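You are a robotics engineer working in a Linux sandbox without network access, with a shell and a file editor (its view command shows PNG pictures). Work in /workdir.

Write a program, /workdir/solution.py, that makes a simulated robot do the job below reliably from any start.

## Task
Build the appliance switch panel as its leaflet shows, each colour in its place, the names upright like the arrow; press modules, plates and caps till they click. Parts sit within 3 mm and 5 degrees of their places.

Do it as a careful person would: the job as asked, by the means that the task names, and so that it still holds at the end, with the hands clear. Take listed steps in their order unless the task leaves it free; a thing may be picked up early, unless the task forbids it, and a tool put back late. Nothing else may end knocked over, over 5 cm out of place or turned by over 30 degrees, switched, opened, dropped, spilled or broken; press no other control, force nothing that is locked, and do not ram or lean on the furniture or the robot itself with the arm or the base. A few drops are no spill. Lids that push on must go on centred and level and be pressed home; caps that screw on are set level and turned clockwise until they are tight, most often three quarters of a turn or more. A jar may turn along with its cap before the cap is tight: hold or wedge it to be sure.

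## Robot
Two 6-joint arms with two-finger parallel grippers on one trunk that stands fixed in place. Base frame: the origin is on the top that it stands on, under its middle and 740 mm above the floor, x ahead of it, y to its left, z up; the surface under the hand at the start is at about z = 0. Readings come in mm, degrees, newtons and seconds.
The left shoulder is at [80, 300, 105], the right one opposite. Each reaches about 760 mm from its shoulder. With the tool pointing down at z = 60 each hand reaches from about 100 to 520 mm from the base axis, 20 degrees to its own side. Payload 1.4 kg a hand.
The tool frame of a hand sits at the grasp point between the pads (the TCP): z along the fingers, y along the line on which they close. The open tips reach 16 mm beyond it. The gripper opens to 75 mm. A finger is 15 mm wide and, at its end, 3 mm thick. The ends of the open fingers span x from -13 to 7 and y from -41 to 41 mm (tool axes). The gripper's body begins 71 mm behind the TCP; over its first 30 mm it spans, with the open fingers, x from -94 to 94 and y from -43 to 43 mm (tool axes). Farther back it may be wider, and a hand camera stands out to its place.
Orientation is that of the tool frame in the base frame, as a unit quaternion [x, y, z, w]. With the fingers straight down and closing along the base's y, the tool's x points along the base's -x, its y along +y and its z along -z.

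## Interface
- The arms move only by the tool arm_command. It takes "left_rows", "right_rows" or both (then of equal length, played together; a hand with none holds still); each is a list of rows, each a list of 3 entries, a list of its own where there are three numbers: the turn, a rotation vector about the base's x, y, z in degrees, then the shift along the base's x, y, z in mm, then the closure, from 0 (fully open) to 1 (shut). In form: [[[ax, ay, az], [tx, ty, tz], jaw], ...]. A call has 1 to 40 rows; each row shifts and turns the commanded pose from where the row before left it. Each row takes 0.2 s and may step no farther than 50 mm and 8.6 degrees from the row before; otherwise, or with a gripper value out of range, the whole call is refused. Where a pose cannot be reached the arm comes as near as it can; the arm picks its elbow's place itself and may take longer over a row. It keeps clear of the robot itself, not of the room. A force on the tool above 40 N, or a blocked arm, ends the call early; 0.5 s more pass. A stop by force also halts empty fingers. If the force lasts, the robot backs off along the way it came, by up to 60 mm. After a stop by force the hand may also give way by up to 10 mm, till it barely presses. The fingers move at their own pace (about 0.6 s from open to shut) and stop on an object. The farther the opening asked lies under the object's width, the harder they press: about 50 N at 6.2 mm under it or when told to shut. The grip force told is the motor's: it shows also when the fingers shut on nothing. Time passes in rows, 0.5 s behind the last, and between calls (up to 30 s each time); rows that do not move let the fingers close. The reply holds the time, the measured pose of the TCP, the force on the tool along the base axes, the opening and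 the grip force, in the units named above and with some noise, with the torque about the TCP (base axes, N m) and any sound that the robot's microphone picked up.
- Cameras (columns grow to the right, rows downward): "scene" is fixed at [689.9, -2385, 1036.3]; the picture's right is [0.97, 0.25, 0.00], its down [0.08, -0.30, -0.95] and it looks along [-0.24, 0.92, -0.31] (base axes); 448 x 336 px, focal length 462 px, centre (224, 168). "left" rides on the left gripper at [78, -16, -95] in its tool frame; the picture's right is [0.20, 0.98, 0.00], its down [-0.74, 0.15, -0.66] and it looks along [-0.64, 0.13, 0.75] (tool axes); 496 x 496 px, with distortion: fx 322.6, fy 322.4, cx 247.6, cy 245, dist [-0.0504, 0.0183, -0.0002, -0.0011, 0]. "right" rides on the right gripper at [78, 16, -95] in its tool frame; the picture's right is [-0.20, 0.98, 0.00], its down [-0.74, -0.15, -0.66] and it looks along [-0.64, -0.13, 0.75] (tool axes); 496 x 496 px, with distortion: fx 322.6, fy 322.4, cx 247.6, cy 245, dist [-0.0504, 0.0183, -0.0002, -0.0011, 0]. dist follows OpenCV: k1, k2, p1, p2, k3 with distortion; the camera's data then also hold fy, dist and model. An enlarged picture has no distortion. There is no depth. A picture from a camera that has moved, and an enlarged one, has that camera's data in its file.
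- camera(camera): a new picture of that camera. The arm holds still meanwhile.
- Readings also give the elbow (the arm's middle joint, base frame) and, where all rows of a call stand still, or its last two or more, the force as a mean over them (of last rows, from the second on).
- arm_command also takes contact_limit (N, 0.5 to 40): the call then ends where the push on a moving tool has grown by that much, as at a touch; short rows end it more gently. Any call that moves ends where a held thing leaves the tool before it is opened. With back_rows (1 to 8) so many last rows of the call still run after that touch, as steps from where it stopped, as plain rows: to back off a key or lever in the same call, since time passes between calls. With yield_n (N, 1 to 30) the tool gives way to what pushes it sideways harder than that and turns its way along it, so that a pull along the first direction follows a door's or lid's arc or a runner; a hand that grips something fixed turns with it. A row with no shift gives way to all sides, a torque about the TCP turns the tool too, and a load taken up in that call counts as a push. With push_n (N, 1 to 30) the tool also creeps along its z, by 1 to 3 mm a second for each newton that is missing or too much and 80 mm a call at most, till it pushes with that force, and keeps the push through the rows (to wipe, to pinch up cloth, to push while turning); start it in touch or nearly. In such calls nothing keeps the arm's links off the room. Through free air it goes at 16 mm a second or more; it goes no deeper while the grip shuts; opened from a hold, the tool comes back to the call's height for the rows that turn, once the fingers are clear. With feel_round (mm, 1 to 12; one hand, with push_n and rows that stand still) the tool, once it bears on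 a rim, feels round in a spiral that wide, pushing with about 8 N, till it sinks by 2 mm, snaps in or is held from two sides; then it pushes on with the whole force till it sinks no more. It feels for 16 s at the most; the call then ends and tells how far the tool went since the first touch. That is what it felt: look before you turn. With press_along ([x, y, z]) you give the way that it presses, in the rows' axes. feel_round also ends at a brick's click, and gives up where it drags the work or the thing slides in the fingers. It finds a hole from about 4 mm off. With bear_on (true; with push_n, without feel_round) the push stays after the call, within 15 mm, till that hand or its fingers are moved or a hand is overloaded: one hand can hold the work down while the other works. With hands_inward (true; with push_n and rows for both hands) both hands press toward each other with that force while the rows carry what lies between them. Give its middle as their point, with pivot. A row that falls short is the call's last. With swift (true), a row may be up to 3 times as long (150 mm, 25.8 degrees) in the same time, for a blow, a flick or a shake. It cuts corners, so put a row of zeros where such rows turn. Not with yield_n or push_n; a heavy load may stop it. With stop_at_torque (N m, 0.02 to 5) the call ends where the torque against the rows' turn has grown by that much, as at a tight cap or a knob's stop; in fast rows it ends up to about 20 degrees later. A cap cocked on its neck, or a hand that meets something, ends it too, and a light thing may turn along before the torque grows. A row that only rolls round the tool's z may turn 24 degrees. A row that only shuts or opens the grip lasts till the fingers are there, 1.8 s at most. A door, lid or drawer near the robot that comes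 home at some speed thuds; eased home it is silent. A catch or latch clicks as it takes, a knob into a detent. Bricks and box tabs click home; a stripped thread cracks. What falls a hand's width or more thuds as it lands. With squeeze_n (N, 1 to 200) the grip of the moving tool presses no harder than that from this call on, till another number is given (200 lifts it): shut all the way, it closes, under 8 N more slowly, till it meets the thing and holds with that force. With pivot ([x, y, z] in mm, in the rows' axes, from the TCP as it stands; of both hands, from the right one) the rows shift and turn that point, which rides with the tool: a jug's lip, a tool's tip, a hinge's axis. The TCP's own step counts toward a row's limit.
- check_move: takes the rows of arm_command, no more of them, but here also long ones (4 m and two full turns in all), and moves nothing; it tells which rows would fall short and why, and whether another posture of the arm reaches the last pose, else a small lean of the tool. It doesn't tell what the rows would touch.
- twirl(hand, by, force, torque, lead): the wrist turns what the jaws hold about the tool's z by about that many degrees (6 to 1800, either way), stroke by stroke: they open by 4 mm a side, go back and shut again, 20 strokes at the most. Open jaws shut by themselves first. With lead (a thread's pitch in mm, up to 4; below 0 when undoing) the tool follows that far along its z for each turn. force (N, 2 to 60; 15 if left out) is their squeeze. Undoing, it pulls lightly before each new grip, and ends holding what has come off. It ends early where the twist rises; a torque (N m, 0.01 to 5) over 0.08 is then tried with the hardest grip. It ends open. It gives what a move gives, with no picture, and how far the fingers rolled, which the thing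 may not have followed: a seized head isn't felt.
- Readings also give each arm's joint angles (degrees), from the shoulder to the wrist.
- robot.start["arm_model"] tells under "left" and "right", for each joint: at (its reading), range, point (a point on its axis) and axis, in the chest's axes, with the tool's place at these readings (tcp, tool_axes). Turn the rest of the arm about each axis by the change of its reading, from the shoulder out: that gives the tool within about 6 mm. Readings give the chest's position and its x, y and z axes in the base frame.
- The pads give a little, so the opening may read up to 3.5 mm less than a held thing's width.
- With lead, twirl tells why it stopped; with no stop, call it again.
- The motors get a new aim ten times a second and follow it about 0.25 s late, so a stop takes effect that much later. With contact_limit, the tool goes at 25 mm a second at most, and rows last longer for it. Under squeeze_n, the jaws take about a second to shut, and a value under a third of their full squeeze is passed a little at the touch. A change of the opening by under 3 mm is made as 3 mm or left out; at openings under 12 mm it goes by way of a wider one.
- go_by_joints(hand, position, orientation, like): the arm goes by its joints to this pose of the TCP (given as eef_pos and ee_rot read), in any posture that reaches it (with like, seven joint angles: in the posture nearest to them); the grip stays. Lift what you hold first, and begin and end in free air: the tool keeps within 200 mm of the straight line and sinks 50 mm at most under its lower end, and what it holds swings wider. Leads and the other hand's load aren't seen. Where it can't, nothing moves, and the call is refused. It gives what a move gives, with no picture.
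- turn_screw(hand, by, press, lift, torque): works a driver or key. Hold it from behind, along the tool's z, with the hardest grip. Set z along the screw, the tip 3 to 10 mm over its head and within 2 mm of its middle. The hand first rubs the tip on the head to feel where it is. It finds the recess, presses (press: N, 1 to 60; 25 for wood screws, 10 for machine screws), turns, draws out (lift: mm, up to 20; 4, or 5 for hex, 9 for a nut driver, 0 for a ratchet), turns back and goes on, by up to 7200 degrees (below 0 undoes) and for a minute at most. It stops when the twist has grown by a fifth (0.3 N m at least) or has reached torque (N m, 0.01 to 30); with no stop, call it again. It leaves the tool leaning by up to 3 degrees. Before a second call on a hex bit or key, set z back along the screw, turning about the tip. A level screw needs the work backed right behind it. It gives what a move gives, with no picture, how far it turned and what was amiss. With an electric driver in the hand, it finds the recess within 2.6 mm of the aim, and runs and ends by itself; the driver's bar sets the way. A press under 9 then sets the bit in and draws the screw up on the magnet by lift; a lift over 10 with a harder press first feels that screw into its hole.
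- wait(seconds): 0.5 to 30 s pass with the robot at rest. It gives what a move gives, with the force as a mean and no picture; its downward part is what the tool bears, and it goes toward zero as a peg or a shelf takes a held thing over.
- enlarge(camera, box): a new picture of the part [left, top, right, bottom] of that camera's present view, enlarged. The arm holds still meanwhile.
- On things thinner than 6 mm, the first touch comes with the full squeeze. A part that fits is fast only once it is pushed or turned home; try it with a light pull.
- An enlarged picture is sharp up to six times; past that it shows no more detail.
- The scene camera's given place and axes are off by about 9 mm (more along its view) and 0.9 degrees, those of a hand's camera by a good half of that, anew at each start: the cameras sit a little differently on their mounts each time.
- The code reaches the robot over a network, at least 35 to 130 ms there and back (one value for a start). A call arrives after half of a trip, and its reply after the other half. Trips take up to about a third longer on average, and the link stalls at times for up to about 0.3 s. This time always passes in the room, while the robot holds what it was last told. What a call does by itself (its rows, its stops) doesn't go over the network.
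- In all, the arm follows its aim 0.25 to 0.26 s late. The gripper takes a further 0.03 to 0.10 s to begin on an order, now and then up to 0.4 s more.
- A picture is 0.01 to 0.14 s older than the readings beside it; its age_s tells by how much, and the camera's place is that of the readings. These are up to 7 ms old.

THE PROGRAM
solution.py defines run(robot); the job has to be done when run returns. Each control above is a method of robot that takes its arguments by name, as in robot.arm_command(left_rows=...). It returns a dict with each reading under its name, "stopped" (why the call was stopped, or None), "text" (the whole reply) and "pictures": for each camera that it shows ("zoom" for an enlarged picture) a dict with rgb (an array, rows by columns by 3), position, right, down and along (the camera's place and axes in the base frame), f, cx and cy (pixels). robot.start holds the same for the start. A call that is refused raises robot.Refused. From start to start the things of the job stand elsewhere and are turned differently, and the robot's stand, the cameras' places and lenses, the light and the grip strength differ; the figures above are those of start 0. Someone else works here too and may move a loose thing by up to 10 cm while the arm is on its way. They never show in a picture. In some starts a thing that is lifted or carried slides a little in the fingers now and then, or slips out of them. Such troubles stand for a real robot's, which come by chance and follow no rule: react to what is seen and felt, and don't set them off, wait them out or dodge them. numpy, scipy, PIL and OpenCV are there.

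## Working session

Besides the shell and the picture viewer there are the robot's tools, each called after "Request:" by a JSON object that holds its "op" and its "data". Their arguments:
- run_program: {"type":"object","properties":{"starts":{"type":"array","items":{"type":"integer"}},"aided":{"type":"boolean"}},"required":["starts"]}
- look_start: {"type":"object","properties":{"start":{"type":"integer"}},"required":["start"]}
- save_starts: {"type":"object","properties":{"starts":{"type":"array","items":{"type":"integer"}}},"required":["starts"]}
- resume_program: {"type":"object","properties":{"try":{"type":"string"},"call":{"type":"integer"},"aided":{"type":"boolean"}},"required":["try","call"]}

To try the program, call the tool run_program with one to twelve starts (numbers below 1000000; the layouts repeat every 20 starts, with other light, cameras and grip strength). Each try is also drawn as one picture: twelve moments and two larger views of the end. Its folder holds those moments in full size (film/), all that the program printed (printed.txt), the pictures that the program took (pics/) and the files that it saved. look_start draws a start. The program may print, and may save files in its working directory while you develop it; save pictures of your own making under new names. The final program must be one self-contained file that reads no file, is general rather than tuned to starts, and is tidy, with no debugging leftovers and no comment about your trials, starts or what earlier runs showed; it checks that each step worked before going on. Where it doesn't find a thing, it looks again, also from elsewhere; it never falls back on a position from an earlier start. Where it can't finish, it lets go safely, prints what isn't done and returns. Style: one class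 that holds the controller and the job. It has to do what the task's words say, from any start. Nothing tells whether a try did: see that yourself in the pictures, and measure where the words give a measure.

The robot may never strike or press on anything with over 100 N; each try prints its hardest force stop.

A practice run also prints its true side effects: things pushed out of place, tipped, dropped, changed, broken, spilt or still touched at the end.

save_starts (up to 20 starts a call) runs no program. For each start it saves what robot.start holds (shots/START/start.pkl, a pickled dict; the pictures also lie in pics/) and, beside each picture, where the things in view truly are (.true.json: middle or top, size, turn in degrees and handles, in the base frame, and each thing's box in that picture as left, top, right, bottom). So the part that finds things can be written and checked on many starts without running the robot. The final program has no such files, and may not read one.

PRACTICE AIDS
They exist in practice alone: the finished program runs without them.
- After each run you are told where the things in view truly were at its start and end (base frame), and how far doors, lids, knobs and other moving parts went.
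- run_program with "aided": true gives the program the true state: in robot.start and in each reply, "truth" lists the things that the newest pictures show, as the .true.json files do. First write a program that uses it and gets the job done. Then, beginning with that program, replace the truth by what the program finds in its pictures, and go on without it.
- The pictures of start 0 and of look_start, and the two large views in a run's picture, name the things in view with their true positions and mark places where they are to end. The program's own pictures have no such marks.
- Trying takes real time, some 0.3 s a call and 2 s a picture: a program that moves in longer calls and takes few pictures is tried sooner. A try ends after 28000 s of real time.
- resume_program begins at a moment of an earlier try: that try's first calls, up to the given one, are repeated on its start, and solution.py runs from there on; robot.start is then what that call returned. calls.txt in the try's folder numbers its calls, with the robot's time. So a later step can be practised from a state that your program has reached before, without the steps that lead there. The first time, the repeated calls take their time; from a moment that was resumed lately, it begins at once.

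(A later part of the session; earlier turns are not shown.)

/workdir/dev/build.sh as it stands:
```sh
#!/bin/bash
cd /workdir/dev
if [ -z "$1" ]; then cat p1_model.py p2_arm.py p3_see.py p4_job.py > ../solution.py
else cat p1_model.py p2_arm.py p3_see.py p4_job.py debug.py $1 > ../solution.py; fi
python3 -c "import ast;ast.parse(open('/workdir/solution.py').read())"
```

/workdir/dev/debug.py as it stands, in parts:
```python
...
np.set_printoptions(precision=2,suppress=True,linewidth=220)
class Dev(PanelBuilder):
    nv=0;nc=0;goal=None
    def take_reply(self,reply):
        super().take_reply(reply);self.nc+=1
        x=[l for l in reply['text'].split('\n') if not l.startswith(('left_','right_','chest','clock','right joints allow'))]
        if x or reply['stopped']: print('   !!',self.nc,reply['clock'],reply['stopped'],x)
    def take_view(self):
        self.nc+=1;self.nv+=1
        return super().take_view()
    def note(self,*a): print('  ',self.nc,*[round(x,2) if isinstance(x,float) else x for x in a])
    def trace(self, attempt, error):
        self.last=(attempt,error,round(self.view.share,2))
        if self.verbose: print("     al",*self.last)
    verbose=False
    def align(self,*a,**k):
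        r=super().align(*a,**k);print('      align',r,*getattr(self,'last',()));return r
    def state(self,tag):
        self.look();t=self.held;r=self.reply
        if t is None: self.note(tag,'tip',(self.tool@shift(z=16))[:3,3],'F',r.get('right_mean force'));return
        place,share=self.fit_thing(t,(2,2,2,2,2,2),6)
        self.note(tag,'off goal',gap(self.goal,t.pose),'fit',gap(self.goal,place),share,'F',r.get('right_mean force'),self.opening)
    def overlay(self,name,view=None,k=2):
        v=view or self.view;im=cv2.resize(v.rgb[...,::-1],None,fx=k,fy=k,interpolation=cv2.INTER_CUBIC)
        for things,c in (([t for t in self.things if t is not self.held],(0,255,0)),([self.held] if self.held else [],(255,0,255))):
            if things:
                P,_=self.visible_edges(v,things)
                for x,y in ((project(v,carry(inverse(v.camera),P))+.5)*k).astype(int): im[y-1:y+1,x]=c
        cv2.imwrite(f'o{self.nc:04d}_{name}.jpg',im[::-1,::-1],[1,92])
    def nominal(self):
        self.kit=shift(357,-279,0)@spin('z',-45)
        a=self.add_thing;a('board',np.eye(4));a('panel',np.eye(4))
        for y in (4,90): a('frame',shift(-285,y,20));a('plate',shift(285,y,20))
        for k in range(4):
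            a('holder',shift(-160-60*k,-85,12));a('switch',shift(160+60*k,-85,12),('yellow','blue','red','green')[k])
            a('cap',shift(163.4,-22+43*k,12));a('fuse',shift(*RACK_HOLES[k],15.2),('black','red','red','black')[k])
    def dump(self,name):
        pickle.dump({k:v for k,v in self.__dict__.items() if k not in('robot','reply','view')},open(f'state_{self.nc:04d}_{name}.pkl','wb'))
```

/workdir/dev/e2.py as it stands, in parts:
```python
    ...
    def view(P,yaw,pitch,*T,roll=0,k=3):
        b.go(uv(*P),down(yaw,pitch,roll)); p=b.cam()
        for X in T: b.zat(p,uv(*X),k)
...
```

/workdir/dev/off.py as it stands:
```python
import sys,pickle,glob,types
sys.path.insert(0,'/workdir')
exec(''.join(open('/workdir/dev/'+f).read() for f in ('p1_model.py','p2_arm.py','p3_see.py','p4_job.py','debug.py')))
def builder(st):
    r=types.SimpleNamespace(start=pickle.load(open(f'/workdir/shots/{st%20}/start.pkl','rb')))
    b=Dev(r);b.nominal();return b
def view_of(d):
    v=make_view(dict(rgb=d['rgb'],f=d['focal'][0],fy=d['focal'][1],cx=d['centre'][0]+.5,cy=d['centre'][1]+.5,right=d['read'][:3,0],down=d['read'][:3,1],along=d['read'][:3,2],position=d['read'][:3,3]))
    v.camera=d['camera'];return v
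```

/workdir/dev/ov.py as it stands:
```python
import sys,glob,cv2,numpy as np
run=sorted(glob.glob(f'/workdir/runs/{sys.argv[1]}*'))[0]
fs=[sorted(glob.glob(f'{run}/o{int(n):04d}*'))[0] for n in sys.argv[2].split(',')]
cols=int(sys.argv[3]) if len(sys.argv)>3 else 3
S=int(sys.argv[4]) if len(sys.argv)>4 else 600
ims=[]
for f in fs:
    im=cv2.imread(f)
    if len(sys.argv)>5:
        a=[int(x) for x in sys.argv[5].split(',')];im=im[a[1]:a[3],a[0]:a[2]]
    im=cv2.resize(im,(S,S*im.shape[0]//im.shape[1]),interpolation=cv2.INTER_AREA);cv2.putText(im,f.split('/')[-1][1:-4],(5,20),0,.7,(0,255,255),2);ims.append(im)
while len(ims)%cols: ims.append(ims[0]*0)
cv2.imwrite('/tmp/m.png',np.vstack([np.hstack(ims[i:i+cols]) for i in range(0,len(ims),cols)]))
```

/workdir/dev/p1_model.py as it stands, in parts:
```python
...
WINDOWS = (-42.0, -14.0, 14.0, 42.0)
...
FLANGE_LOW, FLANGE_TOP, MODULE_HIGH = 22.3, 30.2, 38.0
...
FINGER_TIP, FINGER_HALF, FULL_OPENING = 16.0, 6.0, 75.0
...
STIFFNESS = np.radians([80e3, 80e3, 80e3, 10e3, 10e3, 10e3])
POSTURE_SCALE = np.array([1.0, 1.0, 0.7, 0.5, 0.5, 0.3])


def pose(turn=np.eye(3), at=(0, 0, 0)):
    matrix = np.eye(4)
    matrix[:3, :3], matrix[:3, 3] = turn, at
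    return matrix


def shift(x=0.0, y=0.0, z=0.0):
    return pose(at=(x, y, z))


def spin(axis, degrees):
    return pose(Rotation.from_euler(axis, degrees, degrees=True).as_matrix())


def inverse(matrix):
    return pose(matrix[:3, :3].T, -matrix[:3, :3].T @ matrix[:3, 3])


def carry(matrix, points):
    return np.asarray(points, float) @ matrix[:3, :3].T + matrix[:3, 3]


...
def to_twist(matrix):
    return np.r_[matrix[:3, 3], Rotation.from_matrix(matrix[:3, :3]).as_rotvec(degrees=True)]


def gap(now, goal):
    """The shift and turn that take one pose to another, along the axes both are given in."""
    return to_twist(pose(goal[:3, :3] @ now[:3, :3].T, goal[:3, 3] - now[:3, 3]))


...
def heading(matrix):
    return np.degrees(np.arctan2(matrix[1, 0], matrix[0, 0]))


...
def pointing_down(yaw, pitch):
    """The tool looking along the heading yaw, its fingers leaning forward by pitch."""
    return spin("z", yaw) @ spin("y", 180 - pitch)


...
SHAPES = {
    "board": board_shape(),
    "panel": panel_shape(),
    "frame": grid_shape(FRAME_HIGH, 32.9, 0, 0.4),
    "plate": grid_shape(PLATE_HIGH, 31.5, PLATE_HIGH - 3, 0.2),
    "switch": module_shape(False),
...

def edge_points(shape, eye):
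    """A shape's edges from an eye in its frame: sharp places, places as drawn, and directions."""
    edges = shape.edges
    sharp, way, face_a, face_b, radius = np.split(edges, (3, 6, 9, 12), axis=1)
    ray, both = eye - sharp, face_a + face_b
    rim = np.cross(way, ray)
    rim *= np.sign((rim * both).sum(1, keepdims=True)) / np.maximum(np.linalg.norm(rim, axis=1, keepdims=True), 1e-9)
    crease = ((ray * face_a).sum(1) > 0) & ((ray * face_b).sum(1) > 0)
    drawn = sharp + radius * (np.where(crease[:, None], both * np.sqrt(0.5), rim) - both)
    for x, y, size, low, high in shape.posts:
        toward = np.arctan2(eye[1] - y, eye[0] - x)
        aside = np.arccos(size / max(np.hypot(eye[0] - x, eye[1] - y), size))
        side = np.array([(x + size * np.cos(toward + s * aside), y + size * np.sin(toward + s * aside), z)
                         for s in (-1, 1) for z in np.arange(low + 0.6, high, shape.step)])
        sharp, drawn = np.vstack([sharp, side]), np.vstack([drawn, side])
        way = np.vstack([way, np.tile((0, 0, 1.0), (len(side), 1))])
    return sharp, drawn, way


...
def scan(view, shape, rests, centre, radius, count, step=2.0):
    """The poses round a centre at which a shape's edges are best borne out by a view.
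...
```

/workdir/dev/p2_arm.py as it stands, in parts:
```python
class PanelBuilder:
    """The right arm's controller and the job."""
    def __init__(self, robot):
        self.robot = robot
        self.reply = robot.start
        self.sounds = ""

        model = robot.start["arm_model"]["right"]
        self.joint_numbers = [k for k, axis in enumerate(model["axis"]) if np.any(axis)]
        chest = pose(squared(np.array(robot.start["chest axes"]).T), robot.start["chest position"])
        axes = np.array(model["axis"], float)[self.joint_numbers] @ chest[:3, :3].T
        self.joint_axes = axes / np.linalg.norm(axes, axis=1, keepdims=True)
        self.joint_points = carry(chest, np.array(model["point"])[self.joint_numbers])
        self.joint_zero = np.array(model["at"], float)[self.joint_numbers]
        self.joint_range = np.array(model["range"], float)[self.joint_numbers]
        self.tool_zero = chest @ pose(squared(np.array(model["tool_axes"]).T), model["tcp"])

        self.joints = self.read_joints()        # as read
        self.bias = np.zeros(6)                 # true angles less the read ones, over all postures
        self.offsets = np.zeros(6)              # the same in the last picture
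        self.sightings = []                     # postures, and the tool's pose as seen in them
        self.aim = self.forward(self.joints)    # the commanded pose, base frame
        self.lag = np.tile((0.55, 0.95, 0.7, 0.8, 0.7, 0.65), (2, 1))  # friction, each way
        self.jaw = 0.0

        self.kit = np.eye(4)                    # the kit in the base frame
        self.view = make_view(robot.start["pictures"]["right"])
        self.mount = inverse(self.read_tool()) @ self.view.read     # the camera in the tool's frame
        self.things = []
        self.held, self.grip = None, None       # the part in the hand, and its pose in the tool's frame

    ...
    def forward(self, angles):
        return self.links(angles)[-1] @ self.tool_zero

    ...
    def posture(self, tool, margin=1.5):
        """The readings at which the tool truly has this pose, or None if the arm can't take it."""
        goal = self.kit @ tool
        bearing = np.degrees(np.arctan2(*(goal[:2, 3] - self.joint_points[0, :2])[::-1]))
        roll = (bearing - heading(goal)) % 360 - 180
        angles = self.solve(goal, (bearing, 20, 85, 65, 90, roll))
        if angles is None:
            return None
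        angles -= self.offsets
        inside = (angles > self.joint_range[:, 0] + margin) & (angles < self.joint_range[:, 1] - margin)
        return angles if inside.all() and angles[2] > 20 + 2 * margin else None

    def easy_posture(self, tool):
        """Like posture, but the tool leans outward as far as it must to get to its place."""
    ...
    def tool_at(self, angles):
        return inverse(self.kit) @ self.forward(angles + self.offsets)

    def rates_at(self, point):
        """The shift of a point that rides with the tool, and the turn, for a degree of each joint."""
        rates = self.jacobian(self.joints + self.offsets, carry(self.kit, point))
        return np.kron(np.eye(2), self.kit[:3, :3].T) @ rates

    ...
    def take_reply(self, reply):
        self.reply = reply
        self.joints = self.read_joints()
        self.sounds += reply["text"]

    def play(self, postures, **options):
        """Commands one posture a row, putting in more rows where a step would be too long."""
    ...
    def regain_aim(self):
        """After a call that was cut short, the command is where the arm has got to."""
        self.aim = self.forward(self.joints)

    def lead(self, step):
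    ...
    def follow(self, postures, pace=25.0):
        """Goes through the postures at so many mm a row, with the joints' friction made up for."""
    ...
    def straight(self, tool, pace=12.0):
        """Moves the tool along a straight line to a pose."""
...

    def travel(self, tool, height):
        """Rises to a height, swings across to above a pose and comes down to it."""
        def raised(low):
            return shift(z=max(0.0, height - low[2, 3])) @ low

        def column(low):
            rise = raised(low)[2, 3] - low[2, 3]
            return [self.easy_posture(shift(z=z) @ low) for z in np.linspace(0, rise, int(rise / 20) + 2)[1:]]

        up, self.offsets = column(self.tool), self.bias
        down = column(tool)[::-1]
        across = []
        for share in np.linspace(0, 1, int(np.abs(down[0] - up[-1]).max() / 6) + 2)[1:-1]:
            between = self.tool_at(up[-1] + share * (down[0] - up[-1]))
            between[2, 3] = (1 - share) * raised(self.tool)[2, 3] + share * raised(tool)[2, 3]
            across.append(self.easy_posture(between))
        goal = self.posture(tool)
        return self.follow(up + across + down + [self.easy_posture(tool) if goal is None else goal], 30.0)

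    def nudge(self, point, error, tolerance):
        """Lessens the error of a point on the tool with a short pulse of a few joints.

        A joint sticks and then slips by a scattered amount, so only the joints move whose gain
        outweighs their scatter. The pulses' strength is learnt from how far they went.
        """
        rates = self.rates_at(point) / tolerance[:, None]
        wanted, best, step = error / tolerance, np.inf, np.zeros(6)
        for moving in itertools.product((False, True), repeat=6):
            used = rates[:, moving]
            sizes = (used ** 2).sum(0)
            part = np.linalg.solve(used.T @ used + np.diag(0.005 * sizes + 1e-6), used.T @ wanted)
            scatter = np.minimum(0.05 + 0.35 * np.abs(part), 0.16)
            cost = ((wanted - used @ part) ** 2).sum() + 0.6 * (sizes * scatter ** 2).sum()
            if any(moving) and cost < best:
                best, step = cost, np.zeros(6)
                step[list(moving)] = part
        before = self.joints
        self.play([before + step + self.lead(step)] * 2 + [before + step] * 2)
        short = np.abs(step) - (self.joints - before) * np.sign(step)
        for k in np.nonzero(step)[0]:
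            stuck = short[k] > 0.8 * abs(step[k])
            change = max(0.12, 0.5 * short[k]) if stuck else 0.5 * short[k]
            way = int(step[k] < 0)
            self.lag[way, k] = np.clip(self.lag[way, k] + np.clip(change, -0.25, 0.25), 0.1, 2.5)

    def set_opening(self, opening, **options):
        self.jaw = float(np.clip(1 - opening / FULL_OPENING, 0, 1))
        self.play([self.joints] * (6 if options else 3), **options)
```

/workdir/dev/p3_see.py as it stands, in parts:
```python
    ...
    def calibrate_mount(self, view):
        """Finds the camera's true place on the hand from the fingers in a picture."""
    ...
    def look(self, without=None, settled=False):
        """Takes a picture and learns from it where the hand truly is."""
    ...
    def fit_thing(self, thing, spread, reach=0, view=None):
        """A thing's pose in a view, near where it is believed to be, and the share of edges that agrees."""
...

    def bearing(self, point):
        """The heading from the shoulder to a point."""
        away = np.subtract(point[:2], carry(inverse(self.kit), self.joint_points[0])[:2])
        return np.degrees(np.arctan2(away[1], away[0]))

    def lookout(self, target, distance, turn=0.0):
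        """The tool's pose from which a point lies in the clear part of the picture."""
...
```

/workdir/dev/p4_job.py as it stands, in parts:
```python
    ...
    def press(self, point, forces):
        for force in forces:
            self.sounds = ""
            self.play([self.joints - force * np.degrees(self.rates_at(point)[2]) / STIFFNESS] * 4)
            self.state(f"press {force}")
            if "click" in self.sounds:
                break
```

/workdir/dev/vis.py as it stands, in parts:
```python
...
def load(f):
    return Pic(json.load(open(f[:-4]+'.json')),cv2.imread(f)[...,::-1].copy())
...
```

```bash
cd /workdir/dev
python3 - <<'E'
s=open('debug.py').read()
s=s.replace("""'right joints allow'))]""","""'right joints allow','stops so far','stopped in'))]""")
s=s.replace("""        self.nc+=1;self.nv+=1
        return super().take_view()""","""        self.nc+=1;self.nv+=1
        return super().take_view()
    @classmethod
    def restore(cls,robot,path):
        b=cls.__new__(cls);b.__dict__.update(pickle.load(open('/workdir/runs/'+path,'rb')));b.robot=Spy(robot);b.reply=robot.start
        for t in b.things: t.shape=SHAPES[t.kind]
        return b
    def __init__(self,robot): super().__init__(Spy(robot))""")
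s=s.replace("class Dev(","""class Spy:
    def __init__(s,r): s.r=r
    def __getattr__(s,k): return getattr(s.r,k)
    def camera(s,**k):
        d=s.r.camera(**k)
        if 'heard' in d['text']: print('   !! camera',d['text'])
        return d
class Dev(""")
open('debug.py','w').write(s)
E
cat > t4.py <<'E'
def run(robot):
    b=Dev.restore(robot,'013_start14/state_0181_placed.pkl')
    def grasp(z,yaw,pitch): return shift(z=z)@pointing_down(yaw,pitch)@shift(z=-16)
    print(robot.start.keys())
    for x in (-160,-220,-280,-340):
      for yaw,pitch in ((90,0),(90,-8),(0,0),(0,10),(180,0)):
        T=shift(x,-85,12)@grasp(26,yaw,pitch);q=b.posture(T)
        if q is None: print(x,yaw,pitch,'no');continue
        st=gap(b.aim,b.forward(q));r=robot.check_move(right_rows=[[st[3:].tolist(),st[:3].tolist(),0.]]);print(x,yaw,pitch,q,list(r.keys()),r['text'])
    t=[t for t in b.things if t.colour=='green'][0];b.goal=t.pose.copy()
    T=t.pose@grasp(FLANGE_LOW+3,0,10)
    b.look();b.straight(T)
    b.align(lambda s:(b.tool,T) if b.look(settled=s) else None,(1,.7,.6,2,2,1))
    b.set_opening(0,squeeze_n=40);b.look();b.held=t;b.grip=inverse(b.tool)@t.pose;b.state('closed')
    b.press(t.pose[:3,3]+(0,0,26),(-3,-5,-7,-10,-13));b.overlay('pulled')
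    f=[t for t in b.things if t.kind=='frame'][1];print(gap(f.pose,b.fit_thing(f,(3,3,3,3,3,3),10)[0]))
E
./build.sh t4.py
```

```text
(no output)
```

Request:
{"op": "resume_program", "data": {"try": "013_start14", "call": 180}}

```text
start 14: the program ran to its end; ended at 233 s after 42 calls; force stops 0; side effects: wg switch2 is still touched; picture: runs/014_start14/film.png
truly, at the start (base frame, mm): grid frame middle [219.0, -14.0, 24.0], turned -45.0 degrees; grid frame middle [158.0, -75.0, 24.0], turned -45.0 degrees; front plate middle [622.0, -417.0, 26.0], turned -45.0 degrees; front plate middle [561.0, -478.0, 26.0], turned -45.0 degrees; red switch module middle [495.0, -537.0, 31.0], turned -45.0 degrees; fuse holder middle [184.0, -226.0, 31.0], turned -45.0 degrees; yellow switch module middle [410.0, -453.0, 31.0], turned -45.0 degrees; fuse holder middle [141.0, -184.0, 31.0], turned -45.0 degrees; green switch module middle [537.0, -580.0, 31.0], turned -45.0 degrees; fuse holder middle [99.0, -141.0, 31.0], turned -45.0 degrees; blue switch module middle [453.0, -495.0, 31.0], turned -45.0 degrees; fuse holder middle [57.0, -99.0, 31.0], turned -45.0 degrees; tiled switch panel middle [357.0, -279.0, 42.0], turned -45.0 degrees; switch kit board middle [357.0, -279.0, 13.0], turned -45.0 degrees
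truly, at the end (base frame, mm): grid frame middle [385.0, -251.0, 70.0], turned -45.0 degrees; grid frame middle [329.0, -308.0, 70.0], turned -45.0 degrees; front plate middle [622.0, -417.0, 26.0], turned -45.0 degrees; front plate middle [561.0, -478.0, 26.0], turned -45.0 degrees; red switch module middle [495.0, -537.0, 31.0], turned -45.0 degrees; fuse holder middle [184.0, -226.0, 31.0], turned -45.0 degrees; fuse cap middle [457.0, -410.0, 20.0], turned -45.0 degrees; yellow switch module middle [410.0, -453.0, 31.0], turned -45.0 degrees; fuse holder middle [141.0, -184.0, 31.0], turned -45.0 degrees; fuse cap middle [487.0, -380.0, 20.0], turned -45.0 degrees; green switch module middle [415.0, -280.0, 82.0], turned -44.0 degrees; fuse holder middle [99.0, -141.0, 31.0], turned -45.0 degrees; fuse cap middle [518.0, -349.0, 20.0], turned -45.0 degrees; blue switch module middle [453.0, -495.0, 31.0], turned -45.0 degrees; fuse holder middle [57.0, -99.0, 31.0], turned -45.0 degrees; fuse cap middle [548.0, -319.0, 20.0], turned -45.0 degrees
[ 46.3  -26.94 140.67  69.11  98.51  89.3 ] ['stopped', 'text', 'every row is in reach', 'pictures'] every row is in reach
-220 180 0 [ 66.28 -23.95 139.97  66.24  88.14 -70.74] ['stopped', 'text', 'every row is in reach', 'pictures'] every row is in reach
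-280 90 0 [ 65.95 -12.32 132.17  62.42  88.15  18.93] ['stopped', 'text', 'every row is in reach', 'pictures'] every row is in reach
-280 90 -8 [ 63.76  -4.06 127.21  66.73  85.59  16.43] ['stopped', 'text', 'every row is in reach', 'pictures'] every row is in reach
-280 0 0 [ 56.62 -25.99 141.2   67.21  88.31  99.6 ] ['stopped', 'text', 'every row is in reach', 'pictures'] every row is in reach
-280 0 10 [ 67.68 -22.47 138.    70.63  97.32 110.9 ] ['stopped', 'text', 'every row is in reach', 'pictures'] every row is in reach
-280 180 0 [ 83.08 -16.48 134.96  63.44  87.92 -53.94] ['stopped', 'text', 'every row is in reach', 'pictures'] every row is in reach
-340 90 0 [ 79.54  -5.95 126.59  61.36  87.96  32.52] ['stopped', 'text', 'every row is in reach', 'pictures'] every row is in reach
-340 90 -8 [ 76.42   1.21 121.74  65.93  83.81  29.01] ['stopped', 'text', 'every row is in reach', 'pictures'] every row is in reach
-340 0 0 no
-340 0 10 no
-340 180 0 [ 94.63  -6.8  127.01  61.44  87.83 -42.39] ['stopped', 'text', 'right hand would fall short', 'pictures'] right hand would fall short: row 1 (row 1: the arm would meet the robot's body; short by 7.0 mm and 3.0 degrees; no clear posture reaches the last pose from here; it does with the tool turned by [-1.0, 15.0, -1.0] degrees about the base axes)
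      align True 4 [ 0.65  0.66  0.25 -0.09 -0.37  0.04] 0.76
   195 closed off goal [ 0.02 -0.1  -0.08  0.01 -0.02  0.03] fit [-0.01 -0.37 -0.2  -0.34  0.19 -0.1 ] 0.77 F [0.08, 0.1, 2.25] 41.0
   197 press -3 off goal [ 0.04 -0.09 -0.07  0.04 -0.01  0.1 ] fit [ 0.07 -0.41 -0.22 -0.35  0.16 -0.09] 0.78 F [-0.36, -0.21, 0.57] 41.0
   199 press -5 off goal [-0.1  -0.33 -0.02 -0.02  0.1   0.06] fit [-0.12 -0.61 -0.13 -0.37  0.28 -0.03] 0.78 F [-0.57, 0.08, -0.81] 41.0
   201 press -7 off goal [-0.13 -0.29  0.07 -0.02  0.19  0.06] fit [-0.13 -0.59 -0.12 -0.33  0.43 -0.12] 0.77 F [0.61, -0.03, -1.61] 41.0
   203 press -10 off goal [-0.18 -0.02  2.16  0.26  0.06  0.08] fit [-0.29 -0.31  2.19 -0.22  0.13 -0.18] 0.76 F [0.23, -0.22, -2.78] 41.0
   205 press -13 off goal [ 0.29  0.68 11.7   1.41 -0.74  0.3 ] fit [ 0.17  0.48 11.77  1.11 -0.64  0.01] 0.8 F [0.78, -0.14, -2.07] 41.0
[-0.13  0.09  0.24 -0.21 -0.2   0.19]
```

```bash
cd /workdir && head -22 runs/014_start14/printed.txt | sed "s/\['stopped[^]]*\]//" | cut -c1-280
```

```text
dict_keys()
-160 90 0 [ 31.98 -14.3  134.01  62.98  88.83 -15.03]  right hand would fall short: row 1 (row 1: the arm would meet the robot's body; short by 18.0 mm and 7.0 degrees; no clear posture reaches the last pose from here; it does with the tool turned by [-15.0, -1.0, 1.0] degrees ab
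-160 90 -8 [ 33.4   -5.62 129.02  67.13  90.37 -13.56]  every row is in reach
-160 0 0 [ 14.52 -20.5  138.23  64.99  89.25  57.51]  every row is in reach
-160 0 10 [ 24.49 -25.52 140.05  64.7   98.39  67.2 ]  every row is in reach
-160 180 0 [ 44.64 -26.81 141.73  67.65  88.55 -92.38]  every row is in reach
-220 90 0 [ 49.36 -15.43 134.7   63.26  88.45   2.34]  every row is in reach
-220 90 -8 [ 48.86  -6.53 129.68  67.36  87.89   1.7 ]  every row is in reach
-220 0 0 [ 34.2  -26.06 141.4   67.34  88.78  77.19]  every row is in reach
-220 0 10 [ 46.3  -26.94 140.67  69.11  98.51  89.3 ]  every row is in reach
-220 180 0 [ 66.28 -23.95 139.97  66.24  88.14 -70.74]  every row is in reach
-280 90 0 [ 65.95 -12.32 132.17  62.42  88.15  18.93]  every row is in reach
-280 90 -8 [ 63.76  -4.06 127.21  66.73  85.59  16.43]  every row is in reach
-280 0 0 [ 56.62 -25.99 141.2   67.21  88.31  99.6 ]  every row is in reach
-280 0 10 [ 67.68 -22.47 138.    70.63  97.32 110.9 ]  every row is in reach
-280 180 0 [ 83.08 -16.48 134.96  63.44  87.92 -53.94]  every row is in reach
-340 90 0 [ 79.54  -5.95 126.59  61.36  87.96  32.52]  every row is in reach
-340 90 -8 [ 76.42   1.21 121.74  65.93  83.81  29.01]  every row is in reach
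-340 0 0 no
-340 0 10 no
-340 180 0 [ 94.63  -6.8  127.01  61.44  87.83 -42.39]  right hand would fall short: row 1 (row 1: the arm would meet the robot's body; short by 7.0 mm and 3.0 degrees; no clear posture reaches the last pose from here; it does with the tool turned by [-1.0, 15.0, -1.0] degrees ab
      align True 4 [ 0.65  0.66  0.25 -0.09 -0.37  0.04] 0.76
```

```bash
cd /workdir/dev && python3 - <<'E'
s=open('p1_model.py').read()
s=s.replace('''def edge_points(shape, eye):''','''def hand_points(opening):
    """Points all over the fingers, the gripper's body and the camera, in the tool's frame."""
    points = [(x, y, z) for x in np.linspace(-94, 94, 12) for y in np.linspace(-43, 43, 5) for z in (-66, -100)]
    for up in (0, 2, 4, 7, 10, 14, 19, 25, 32, 42, 54, 68):
        thick = np.interp(up, (0, 27, 80), (3.1, 8.2, 30))
        points += [(x, side * (opening / 2 + y), FINGER_TIP - up) for side in (-1, 1) for y in (0.05 * up, thick)
                   for x in np.linspace(-FINGER_HALF - 0.9 * up, FINGER_HALF, 5 + up // 6)]
    return np.array(points)


def distance_to(shape, points):
    """About how near points in a shape's frame come to its solids; below 0 if one is inside."""
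    near = points[((points > shape.corners.min(0) - 10) & (points < shape.corners.max(0) + 10)).all(1)]
    return min([10.0] + [(near @ planes[:, :3].T + planes[:, 3]).max(1).min() for planes in shape.solids if len(near)])


def edge_points(shape, eye):''')
s=s.replace('''def pose(turn=np.eye(3)''','''# How each kind of part is handled.
#   holds: heading of the hand, width between the pads, and height of the lowest fingertip corner
#   rim: how far above its seat it first meets anything;  catch: the same for its latch, if it has one
#   turns: the turns that leave it as it was;  fit: how well it has to stand over its place (mm, degrees)
KINDS = {
    "frame": SimpleNamespace(holds=[(yaw, 52.0, 1.2) for yaw in (0, 180)], squeeze=40, rim=5.0, catch=None,
                             turns=(0, 180), fit=(0.4, 0.4, 1.5, 1.5, 0.8, 0.4)),
    "switch": SimpleNamespace(holds=[(yaw, 42.0, FLANGE_LOW + 1.6) for yaw in (0, 180)], squeeze=50, rim=22.0,
                              catch=6.7, turns=(0,), fit=(0.35, 0.35, 1.5, 2, 2, 0.9)),
    "holder": SimpleNamespace(holds=[(yaw, 42.0, FLANGE_LOW + 1.8) for yaw in (0, 180)]
                              + [(yaw, 20.6, FLANGE_TOP + 1.6) for yaw in (90, 270)], squeeze=50, rim=22.0,
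                              catch=6.7, turns=(0, 180), fit=(0.35, 0.35, 1.5, 2, 2, 0.9)),
    "plate": SimpleNamespace(holds=[(yaw, 52.0, 3.0) for yaw in (0, 180)], squeeze=50, rim=8.0, catch=3.0,
                             turns=(0, 180), fit=(0.4, 0.4, 1.5, 1.5, 0.8, 0.4)),
    "fuse": SimpleNamespace(holds=[(yaw, 6.2, 18.0) for yaw in range(0, 360, 30)], squeeze=25, rim=17.0, catch=None,
                            turns=range(0, 360, 30), fit=(0.25, 0.25, 1.5, 2, 2, 20)),
    "cap": SimpleNamespace(holds=[(yaw, 14.6, 7.0) for yaw in range(0, 360, 30)], squeeze=35, rim=6.0, catch=3.0,
                           turns=range(0, 360, 30), fit=(0.3, 0.3, 1.5, 2, 2, 20)),
}


def pose(turn=np.eye(3)''',1)
s=s.replace("""POSTURE_SCALE =""","""FRICTION = np.array([0.55, 1.05, 0.7, 0.7, 0.7, 0.65])     # degrees that a joint trails its command
POSTURE_SCALE =""")
open('p1_model.py','w').write(s)

s=open('p2_arm.py').read()
s=s.replace("np.tile((0.55, 0.95, 0.7, 0.8, 0.7, 0.65), (2, 1))  # friction, each way","np.tile(FRICTION, (2, 1))    # the friction as learnt, each way")
s=s.replace('''        self.sounds = ""
''','''        self.clicked = False
''')
s=s.replace('''        self.sounds += reply["text"]
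''','''        self.clicked |= any(line.startswith("heard") and ("snap" in line or "click" in line)
                            for line in reply["text"].splitlines())
''')
s=s.replace("return angles if inside.all() and angles[2] > 20 + 2 * margin else None","return angles if inside.all() and angles[2] > 20 + 2.5 * margin else None")
s=s.replace('''        """After a call that was cut short, the command is where the arm has got to."""
        self.aim = self.forward(self.joints)
''','''        """Sets the command to where the arm has got to, after a call that fell short."""
        self.aim = self.forward(self.joints)
        if not self.reply["stopped"]:
            try:
                self.take_reply(self.robot.go_by_joints(
                    hand="right", position=self.aim[:3, 3].tolist(), like=list(self.reply["right_joint angles"]),
                    orientation=Rotation.from_matrix(self.aim[:3, :3]).as_quat().tolist()))
            except self.robot.Refused:
                pass
''')
a=s.index("    def travel(");b=s.index("    def nudge(")
s=s[:a]+'''    def raised(self, tool):
        """The tool's pose, lifted until the fingers and what they hold pass over everything on the board."""
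        tops = [carry(thing.pose, thing.shape.corners)[:, 2].max() for thing in self.things if thing is not self.held]
        low = carry(tool, carry(self.grip, self.held.shape.corners) if self.held else [(0, 0, FINGER_TIP)])
        return shift(z=max(0.0, max(tops, default=0.0) + 24 - low[:, 2].min())) @ tool

    def travel(self, tool):
        """Rises clear of everything and swings across to a pose, or to above it if it lies lower."""
        start, end = self.raised(self.tool), self.raised(tool)
        if start[2, 3] > self.tool[2, 3] + 3:
            self.straight(start, 25.0)
        self.offsets, self.lag = self.bias, (self.lag + FRICTION) / 2
        first, last, across = self.joints, self.easy_posture(end), []
        for share in np.linspace(0, 1, int(np.abs(last - first).max() / 6) + 2)[1:-1]:
            between = self.tool_at(first + share * (last - first))
            between[2, 3] = (1 - share) * start[2, 3] + share * end[2, 3]
            across.append(self.easy_posture(self.raised(between)))
        return self.follow(across + [last], 30.0)

    def lowered(self, point, drop):
        """The posture in which the shoulder alone has lowered a point that rides with the tool."""
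        return self.joints - np.eye(6)[1] * drop / self.rates_at(point)[2, 1]

    def sink(self, point, drop):
        """Lowers a point by the shoulder alone: the other joints stick, so that it keeps its line."""
        step = self.lowered(point, drop) - self.joints
        count, lead = int(abs(step[1]) / 0.3) + 1, 0.85 * FRICTION * np.sign(step)
        self.play([self.joints + step * k / count + lead for k in range(1, count + 1)] + [self.joints + step + lead])

    def push(self, point, force):
        """Presses straight down at a point, by commanding each joint past its place by its share of the force."""
        return self.play([self.joints - force * np.degrees(self.rates_at(point)[2]) / STIFFNESS] * 4)

    def can_reach(self, angles):
        """Whether the arm keeps clear of the robot's own body in a posture."""
        step = gap(self.aim, self.forward(angles))
        reply = self.robot.check_move(right_rows=[[step[3:].tolist(), step[:3].tolist(), self.jaw]])
        return "robot's body" not in reply["text"]

'''+s[b:]
s=s.replace("np.clip(self.lag[way, k] + np.clip(change, -0.25, 0.25), 0.1, 2.5)","np.clip(self.lag[way, k] + np.clip(change, -0.25, 0.25), 0.1, 2 * FRICTION[k])")
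open('p2_arm.py','w').write(s)

s=open('p3_see.py').read()
s=s.replace('''    def bearing(self''','''    def refit(self, thing, reach=0):
        """Brings the place of a thing that stands on something up to date. Tells whether it was seen."""
        place, share = self.fit_thing(thing, (3, 3, 0.02, 0.02, 0.02, 3), reach)
        if share > 0.55:
            thing.pose = place
        return share > 0.55

    def refit_held(self, anew=False):
        """Checks the held part's pose in the fingers, where it may have slid or swung. Tells whether it was seen."""
        thing, tool, loose = self.held, self.tool, (2, 2, 2, 3, 3, 3)
        place, share = self.fit_thing(thing, loose)
        if share < self.grip_share - 0.08:
            tips = tool @ shift(z=FINGER_TIP - 2)
            for swing in range(-48, 49, 8):
                thing.pose = tips @ spin("y", swing) @ inverse(tips) @ tool @ self.grip
                place, share = max((place, share), self.fit_thing(thing, (5, 1, 5, 3, 6, 3), 24),
                                   key=lambda found: found[1])
            thing.pose = place
            place, share = self.fit_thing(thing, loose)
        change = gap(tool @ self.grip, place)
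        self.note("held", change, share, self.grip_share, self.opening)
        if share > 0.5 and (anew or np.linalg.norm(change[:3]) > 1.0 or np.linalg.norm(change[3:]) > 2.5):
            self.grip, self.grip_share = inverse(tool) @ place, share
        thing.pose = tool @ self.grip
        return share > 0.5

    def bearing(self''')
open('p3_see.py','w').write(s)
E
cat > p4_job.py <<'E'

    # ------------------------------------------------------------------ planning

    def room(self, tool, opening, without):
        """How near the hand comes to the table or to anything but the given thing."""
        points = carry(tool, hand_points(opening))
        return min([points[:, 2].min()] + [distance_to(thing.shape, carry(inverse(thing.pose), points))
                                           for thing in self.things if thing is not without])

    def spare(self, tool, width, without):
        """How much wider than a part the fingers can open round it, or 0 if they don't fit at all."""
        for spare, margin in ((16, 3.0), (12, 2.5), (8, 1.5), (4, 0.2)):
            if self.room(tool, width + spare, without) > margin:
                return spare
        return 0

    def choose_grasp(self, thing, goal):
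        """The best way to hold a part so that it can be both taken and put in its place, or None."""
        kind, options = KINDS[thing.kind], []
        for (yaw, width, low), pitch in itertools.product(kind.holds, range(-10, 36, 5)):
            tips = low + FINGER_HALF * abs(np.sin(np.radians(pitch)))
            grasp = shift(z=tips) @ pointing_down(yaw, pitch) @ shift(z=-FINGER_TIP)
            taking = self.posture(thing.pose @ grasp, 4)
            if taking is None or self.posture(shift(z=12) @ thing.pose @ grasp, 2) is None:
                continue
            for turn in kind.turns:
                place = goal @ spin("z", turn)
                turned = abs(heading(inverse(thing.pose) @ place))
                putting = self.posture(shift(z=kind.rim + 6) @ place @ grasp, 4) if turned < 20 else None
                if putting is not None:
                    cost = abs(pitch - 2) + 0.08 * (abs(taking[5]) + abs(putting[5])) - 0.5 * width + 0.3 * turned
                    options.append((cost, len(options), grasp, width, place, taking))
        for _, _, grasp, width, place, taking in sorted(options):
            spare = self.spare(thing.pose @ grasp, width, thing)
            if spare and self.room(shift(z=1.5) @ place @ grasp, width + 3, thing) > 0.2 and self.can_reach(taking + (0, 0, 2, 2, 0, 0)):
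                return SimpleNamespace(grasp=grasp, width=width, spare=spare, place=place)
        return None

    # ------------------------------------------------------------------ handling

    def align(self, measure, tolerance, tries, good_enough=1.6):
        """Nudges the arm until a pose that rides with the tool meets its goal.

        measure takes a picture and gives both poses, or None if it can't tell.
        """
        tolerance = np.array(tolerance, float)
        for attempt in range(tries + 1):
            poses = measure(attempt > 0)
            if poses is None:
                return False
            error = gap(*poses)
            self.trace(attempt, error)
            if np.abs(error / tolerance).max() < 1 + (good_enough - 1) * attempt / tries:
                return True
            if attempt < tries:
                self.nudge(poses[0][:3, 3], error, tolerance)
        return False

    def take(self, thing, plan):
        """Closes the fingers on a part and lifts it. Tells whether it came along."""
        tips = shift(z=FINGER_TIP)
        over = carry(thing.pose, thing.shape.corners)[:, 2].max() + 12 - (thing.pose @ plan.grasp @ tips)[2, 3]

        def measure(settled, rise):
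            if not (self.look(thing, settled) and self.refit(thing, 0 if settled else 14)):
                return None
            goal = shift(z=rise) @ thing.pose @ plan.grasp
            return self.tool @ tips, (self.tool_at(self.easy_posture(goal)) if rise else goal) @ tips

        self.jaw = 1 - min(plan.width + plan.spare, FULL_OPENING) / FULL_OPENING
        self.travel(thing.pose @ plan.grasp)
        if measure(False, over) is None:
            return False
        self.straight(shift(z=over) @ thing.pose @ plan.grasp, 20.0)
        side = min(2.0, plan.spare / 6)
        if not self.align(lambda settled: measure(settled, over), (side, side, 4, 2.5, 2.5, 2), 12):
            return False
        self.straight(shift(z=1.5) @ thing.pose @ plan.grasp, 8.0)
        if not self.align(lambda settled: measure(settled, 0), (1.2, 1.2, 0.8, 2, 2, 2), 16, 2.0):
            return False
        self.overlay("pregrasp")
        self.set_opening(0, squeeze_n=KINDS[thing.kind].squeeze)
        self.look(thing)
        place, self.grip_share = self.fit_thing(thing, (2, 2, 0.15, 1, 1, 2), 10)
        self.note("closed", self.opening, self.reply["right_grasp_force"], gap(thing.pose, place), self.grip_share)
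        if not -3.5 < self.opening - plan.width < 1.5 or self.grip_share < 0.5:
            self.set_opening(plan.width + plan.spare)
            return False
        thing.pose, self.held, self.grip = place, thing, inverse(self.tool) @ place
        self.overlay("closed")
        self.straight(shift(z=16) @ self.tool, 4.0)
        self.look()
        return self.refit_held()

    def enter(self, place):
        """Brings the held part over its place and lowers it past the rim. Tells whether it went in."""
        thing, kind = self.held, KINDS[self.held.kind]
        at_rim = shift(z=kind.rim) @ place

        def measure(settled):
            if not self.look(settled=settled):
                return None
            landed = self.tool_at(self.lowered(thing.pose[:3, 3], thing.pose[2, 3] - at_rim[2, 3])) @ self.grip
            landed[2, 3] = thing.pose[2, 3]
            return landed, shift(z=4) @ at_rim

        self.straight(shift(z=6) @ at_rim @ inverse(self.grip), 10.0)
        self.look()
        self.refit_held()
        self.align(measure, (1.5, 1.5, 1.5, 0.8, 0.8, max(0.8, kind.fit[5])), 6)
        if not self.align(measure, kind.fit, 30, 2.0):
            return False
        self.refit_held()
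        self.overlay("hover")
        self.sink(thing.pose[:3, 3], thing.pose[2, 3] - at_rim[2, 3] + 6)
        self.state("sunk")
        self.overlay("sunk")
        return thing.pose[2, 3] < at_rim[2, 3] - 2.5

    def press_home(self, place):
        thing, kind = self.held, KINDS[self.held.kind]
        self.clicked = False
        if thing.pose[2, 3] > place[2, 3] + (kind.catch or 0) + 2:
            self.straight(shift(z=(kind.catch or 0) - 1) @ place @ inverse(self.grip), 3.0)
            self.state("down")
        for force in range(6, 37, 4) if kind.catch else ():
            self.push(carry(self.tool, (0, 0, FINGER_TIP)), force)
            self.state(f"press {force}")
            if self.clicked:
                self.push(carry(self.tool, (0, 0, FINGER_TIP)), force)
                self.state(f"press {force}")
                break
        self.overlay("pressed")

    def let_go(self, width):
        thing = self.held
        thing.pose, self.held = self.tool @ self.grip, None
        self.play([self.joints] * 2)
        self.set_opening(width + max(3.5, min(12, self.spare(shift(z=4) @ self.tool, width, thing))))
        self.sink(self.tool[:3, 3], -8)
        self.straight(shift(z=18) @ self.tool)
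E
cat > t2.py <<'E'
def run(robot):
    if 'arm_model' in robot.start:
        b=Dev(robot);b.nominal()
        print(b.calibrate_mount(b.view))
        for P in ((0,0,30),(250,0,20),(-250,-20,20)):
            b.travel(b.lookout(P,280));print(b.look(),b.view.share);b.overlay('look')
    else: b=Dev.restore(robot,RESUME)
    jobs=[('frame',None,0,y,66) for y in (40,-40)]+[('switch',c,WINDOWS[k],40,51) for k,c in list(enumerate(('red','yellow','green','blue')))[::-1]]
    jobs+=[('holder',None,x,-40,51) for x in WINDOWS[::-1]]+[('plate',None,0,y,73) for y in (40,-40)]+[('fuse','black',42,-40,72),('cap',None,42,-40,89)]
    for kind,c,x,y,z in jobs[sum(t.placed for t in b.things):]:
        print(kind.upper(),c,b.nc)
        t=[t for t in b.things if t.kind==kind and t.colour==c and not t.placed][0];b.goal=shift(x,y,z)
        for k in range(3):
            t0=time.time();plan=b.choose_grasp(t,b.goal);print('  plan',to_twist(inverse(pointing_down(0,0))@plan.grasp),plan.width,plan.spare,time.time()-t0)
            if b.take(t,plan): break
            assert not b.held
            b.overlay('lost');b.travel(b.lookout(t.pose[:3,3],260));b.look(t);found=[]
            for place,_ in scan(b.view,t.shape,[shift(z=t.pose[2,3])@spin('z',a) for a in range(-90,90,5)],t.pose[:2,3],120,8):
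                if all(np.linalg.norm(place[:3,3]-o.pose[:3,3])>12 for o in b.things if o is not t):
                    t.pose=place;found.append(b.fit_thing(t,(3,3,.02,.02,.02,5),4))
            b.note('search',[(to_twist(p).round(),round(s,2)) for p,s in found]);t.pose=max(found,key=lambda f:f[1])[0]
        b.travel(plan.place@inverse(b.grip));b.look();b.refit_held();b.overlay('arrived')
        for k in range(3):
            if b.enter(plan.place): break
        else:
            if kind not in('cap',): assert 0
        b.press_home(plan.place);b.let_go(plan.width);t.pose=plan.place;b.look(t)
        p,s=b.fit_thing(t,(2,2,2,2,2,2),10);b.note('final loose',gap(b.goal,p),s);b.note('final',b.refit(t),gap(b.goal,t.pose));t.placed=True;b.overlay('final');b.dump('placed')
E
./build.sh t2.py
```

```text
(no output)
```

Request:
{"op": "run_program", "data": {"starts": [14]}}

```text
start 14: the program crashed; ended at 787 s after 696 calls; force stops 0; side effects: wg fuse1 is still touched; wg fuse1 does not stay where it was left; picture: runs/015_start14/film.png
truly, at the start (base frame, mm): grid frame middle [219.0, -14.0, 24.0], turned -45.0 degrees; grid frame middle [158.0, -75.0, 24.0], turned -45.0 degrees; front plate middle [622.0, -417.0, 26.0], turned -45.0 degrees; front plate middle [561.0, -478.0, 26.0], turned -45.0 degrees; red switch module middle [495.0, -537.0, 31.0], turned -45.0 degrees; fuse holder middle [184.0, -226.0, 31.0], turned -45.0 degrees; yellow switch module middle [410.0, -453.0, 31.0], turned -45.0 degrees; fuse holder middle [141.0, -184.0, 31.0], turned -45.0 degrees; green switch module middle [537.0, -580.0, 31.0], turned -45.0 degrees; fuse holder middle [99.0, -141.0, 31.0], turned -45.0 degrees; blue switch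 module middle [453.0, -495.0, 31.0], turned -45.0 degrees; fuse holder middle [57.0, -99.0, 31.0], turned -45.0 degrees; tiled switch panel middle [357.0, -279.0, 42.0], turned -45.0 degrees; switch kit board middle [357.0, -279.0, 13.0], turned -45.0 degrees
truly, at the end (base frame, mm): grid frame middle [329.0, -308.0, 70.0], turned -45.0 degrees; grid frame middle [385.0, -251.0, 70.0], turned -45.0 degrees; black five amp fuse middle [358.0, -336.0, 100.0], turned -47.0 degrees; front plate middle [329.0, -308.0, 79.0], turned -45.0 degrees; front plate middle [385.0, -251.0, 79.0], turned -45.0 degrees; red switch module middle [355.0, -222.0, 70.0], turned -45.0 degrees; fuse holder middle [358.0, -338.0, 70.0], turned -45.0 degrees; fuse cap middle [457.0, -410.0, 20.0], turned -45.0 degrees; yellow switch module middle [375.0, -242.0, 70.0], turned -45.0 degrees; fuse holder middle [339.0, -318.0, 70.0], turned -45.0 degrees; fuse cap middle [487.0, -380.0, 20.0], turned -45.0 degrees; green switch module middle [395.0, -262.0, 70.0], turned -45.0 degrees; fuse holder middle [318.0, -298.0, 70.0], turned -45.0 degrees; blue switch module middle [415.0, -281.0, 70.0], turned -45.0 degrees; fuse holder middle [299.0, -278.0, 70.0], turned -46.0 degrees; tiled switch panel middle [357.0, -279.0, 42.0], turned -45.0 degrees
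  1.34 -0.59 -0.06  0.79] 0.75 F [1.81, 0.91, 12.43] 51.1
   606 press 18 off goal [-0.36 -0.65  0.73 -0.82  1.41  0.1 ] fit [ 0.22 -0.22  1.26 -0.46 -0.19  0.8 ] 0.73 F [1.54, 1.31, 17.09] 51.1
   !! 607 714.5 None ['heard: snap']
   608 press 22 off goal [-0.28 -0.24 -0.15 -0.7   1.49  0.11] fit [ 0.32  0.13  0.35 -0.83 -0.16  0.75] 0.74 F [3.16, 1.86, 18.91] 51.1
   610 press 22 off goal [-0.32 -0.23 -0.18 -0.72  1.44  0.1 ] fit [ 0.28  0.15  0.36 -0.77 -0.2   0.74] 0.72 F [1.6, 0.59, 21.01] 51.1
   615 final loose [-0.45 -0.02  0.74 -0.39 -0.11  0.34] 0.81
   615 final True [ 0.06  0.05  0.   -0.   -0.    0.44]
FUSE black 615
  plan [ -0.  -0. -34.  -0.   0. -60.] 6.2 16 0.9556326866149902
      align True 1 [ 0.14  0.4   0.12 -0.02 -0.26  0.15] 0.83
      align True 1 [-0.07 -0.54 -0.61  0.14 -0.28  0.08] 0.83
   628 closed 5.1 24.9 [ 0.15 -0.2  -0.   -0.   -0.   -0.  ] 0.6
   630 held [-0.7   0.4  -0.07 -0.19  0.25 -0.  ] 0.68 0.6 5.1
   633 held [-0.09  0.74 -0.02 -0.19 -1.42 -0.05] 0.55 0.6 5.1
   635 held [-0.28  0.84  0.03 -0.1  -0.89 -0.01] 0.62 0.6 5.1
      align True 2 [ 1.46  1.36  0.98 -0.09 -0.01  0.22] 0.74
      align True 1 [-0.08  0.15  1.28 -1.18 -0.75 -6.22] 0.75
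   643 held [-0.42  0.73 -0.02  0.07 -0.76 -0.03] 0.64 0.6 5.1
   645 sunk off goal [ 0.04 -0.43 15.81  0.98  0.96  6.2 ] fit [-0.08  0.67 16.34  0.48  0.88  6.2 ] 0.71 F None 5.1
   647 held [-0.44  0.79 -0.   -0.14 -0.72 -0.01] 0.56 0.6 5.1
      align True 1 [-0.5  -0.21 -1.26 -0.09 -0.15 -0.14] 0.75
      align True 4 [ 0.18  0.23  0.5  -0.75 -0.52 -3.24] 0.74
   659 held [-0.42  0.82  0.08 -0.27 -0.7  -0.02] 0.61 0.6 5.1
   661 sunk off goal [-0.18 -0.37 16.07  0.59  0.68  3.23] fit [-0.23  0.85 16.67  0.07  0.66  3.23] 0.73 F None 5.1
   663 held [-0.38  0.85  0.01 -0.17 -0.87 -0.01] 0.61 0.6 5.1
      align True 2 [-1.05 -0.24 -1.12  0.11  0.16  1.38] 0.75
      align True 3 [-0.05 -0.22  0.13  0.06  0.25  2.47] 0.75
   675 held [-0.31  0.88  0.01 -0.25 -1.09 -0.03] 0.62 0.6 5.1
   677 sunk off goal [-0.06 -0.35 16.08 -0.33 -0.05 -2.48] fit [-0.12  0.79 16.54 -0.77 -0.07 -2.48] 0.72 F None 5.1
Traceback (most recent call last):
  File "solution.py", line 1084, in run
    if kind not in('cap',): assert 0
                                   ^
AssertionError
```

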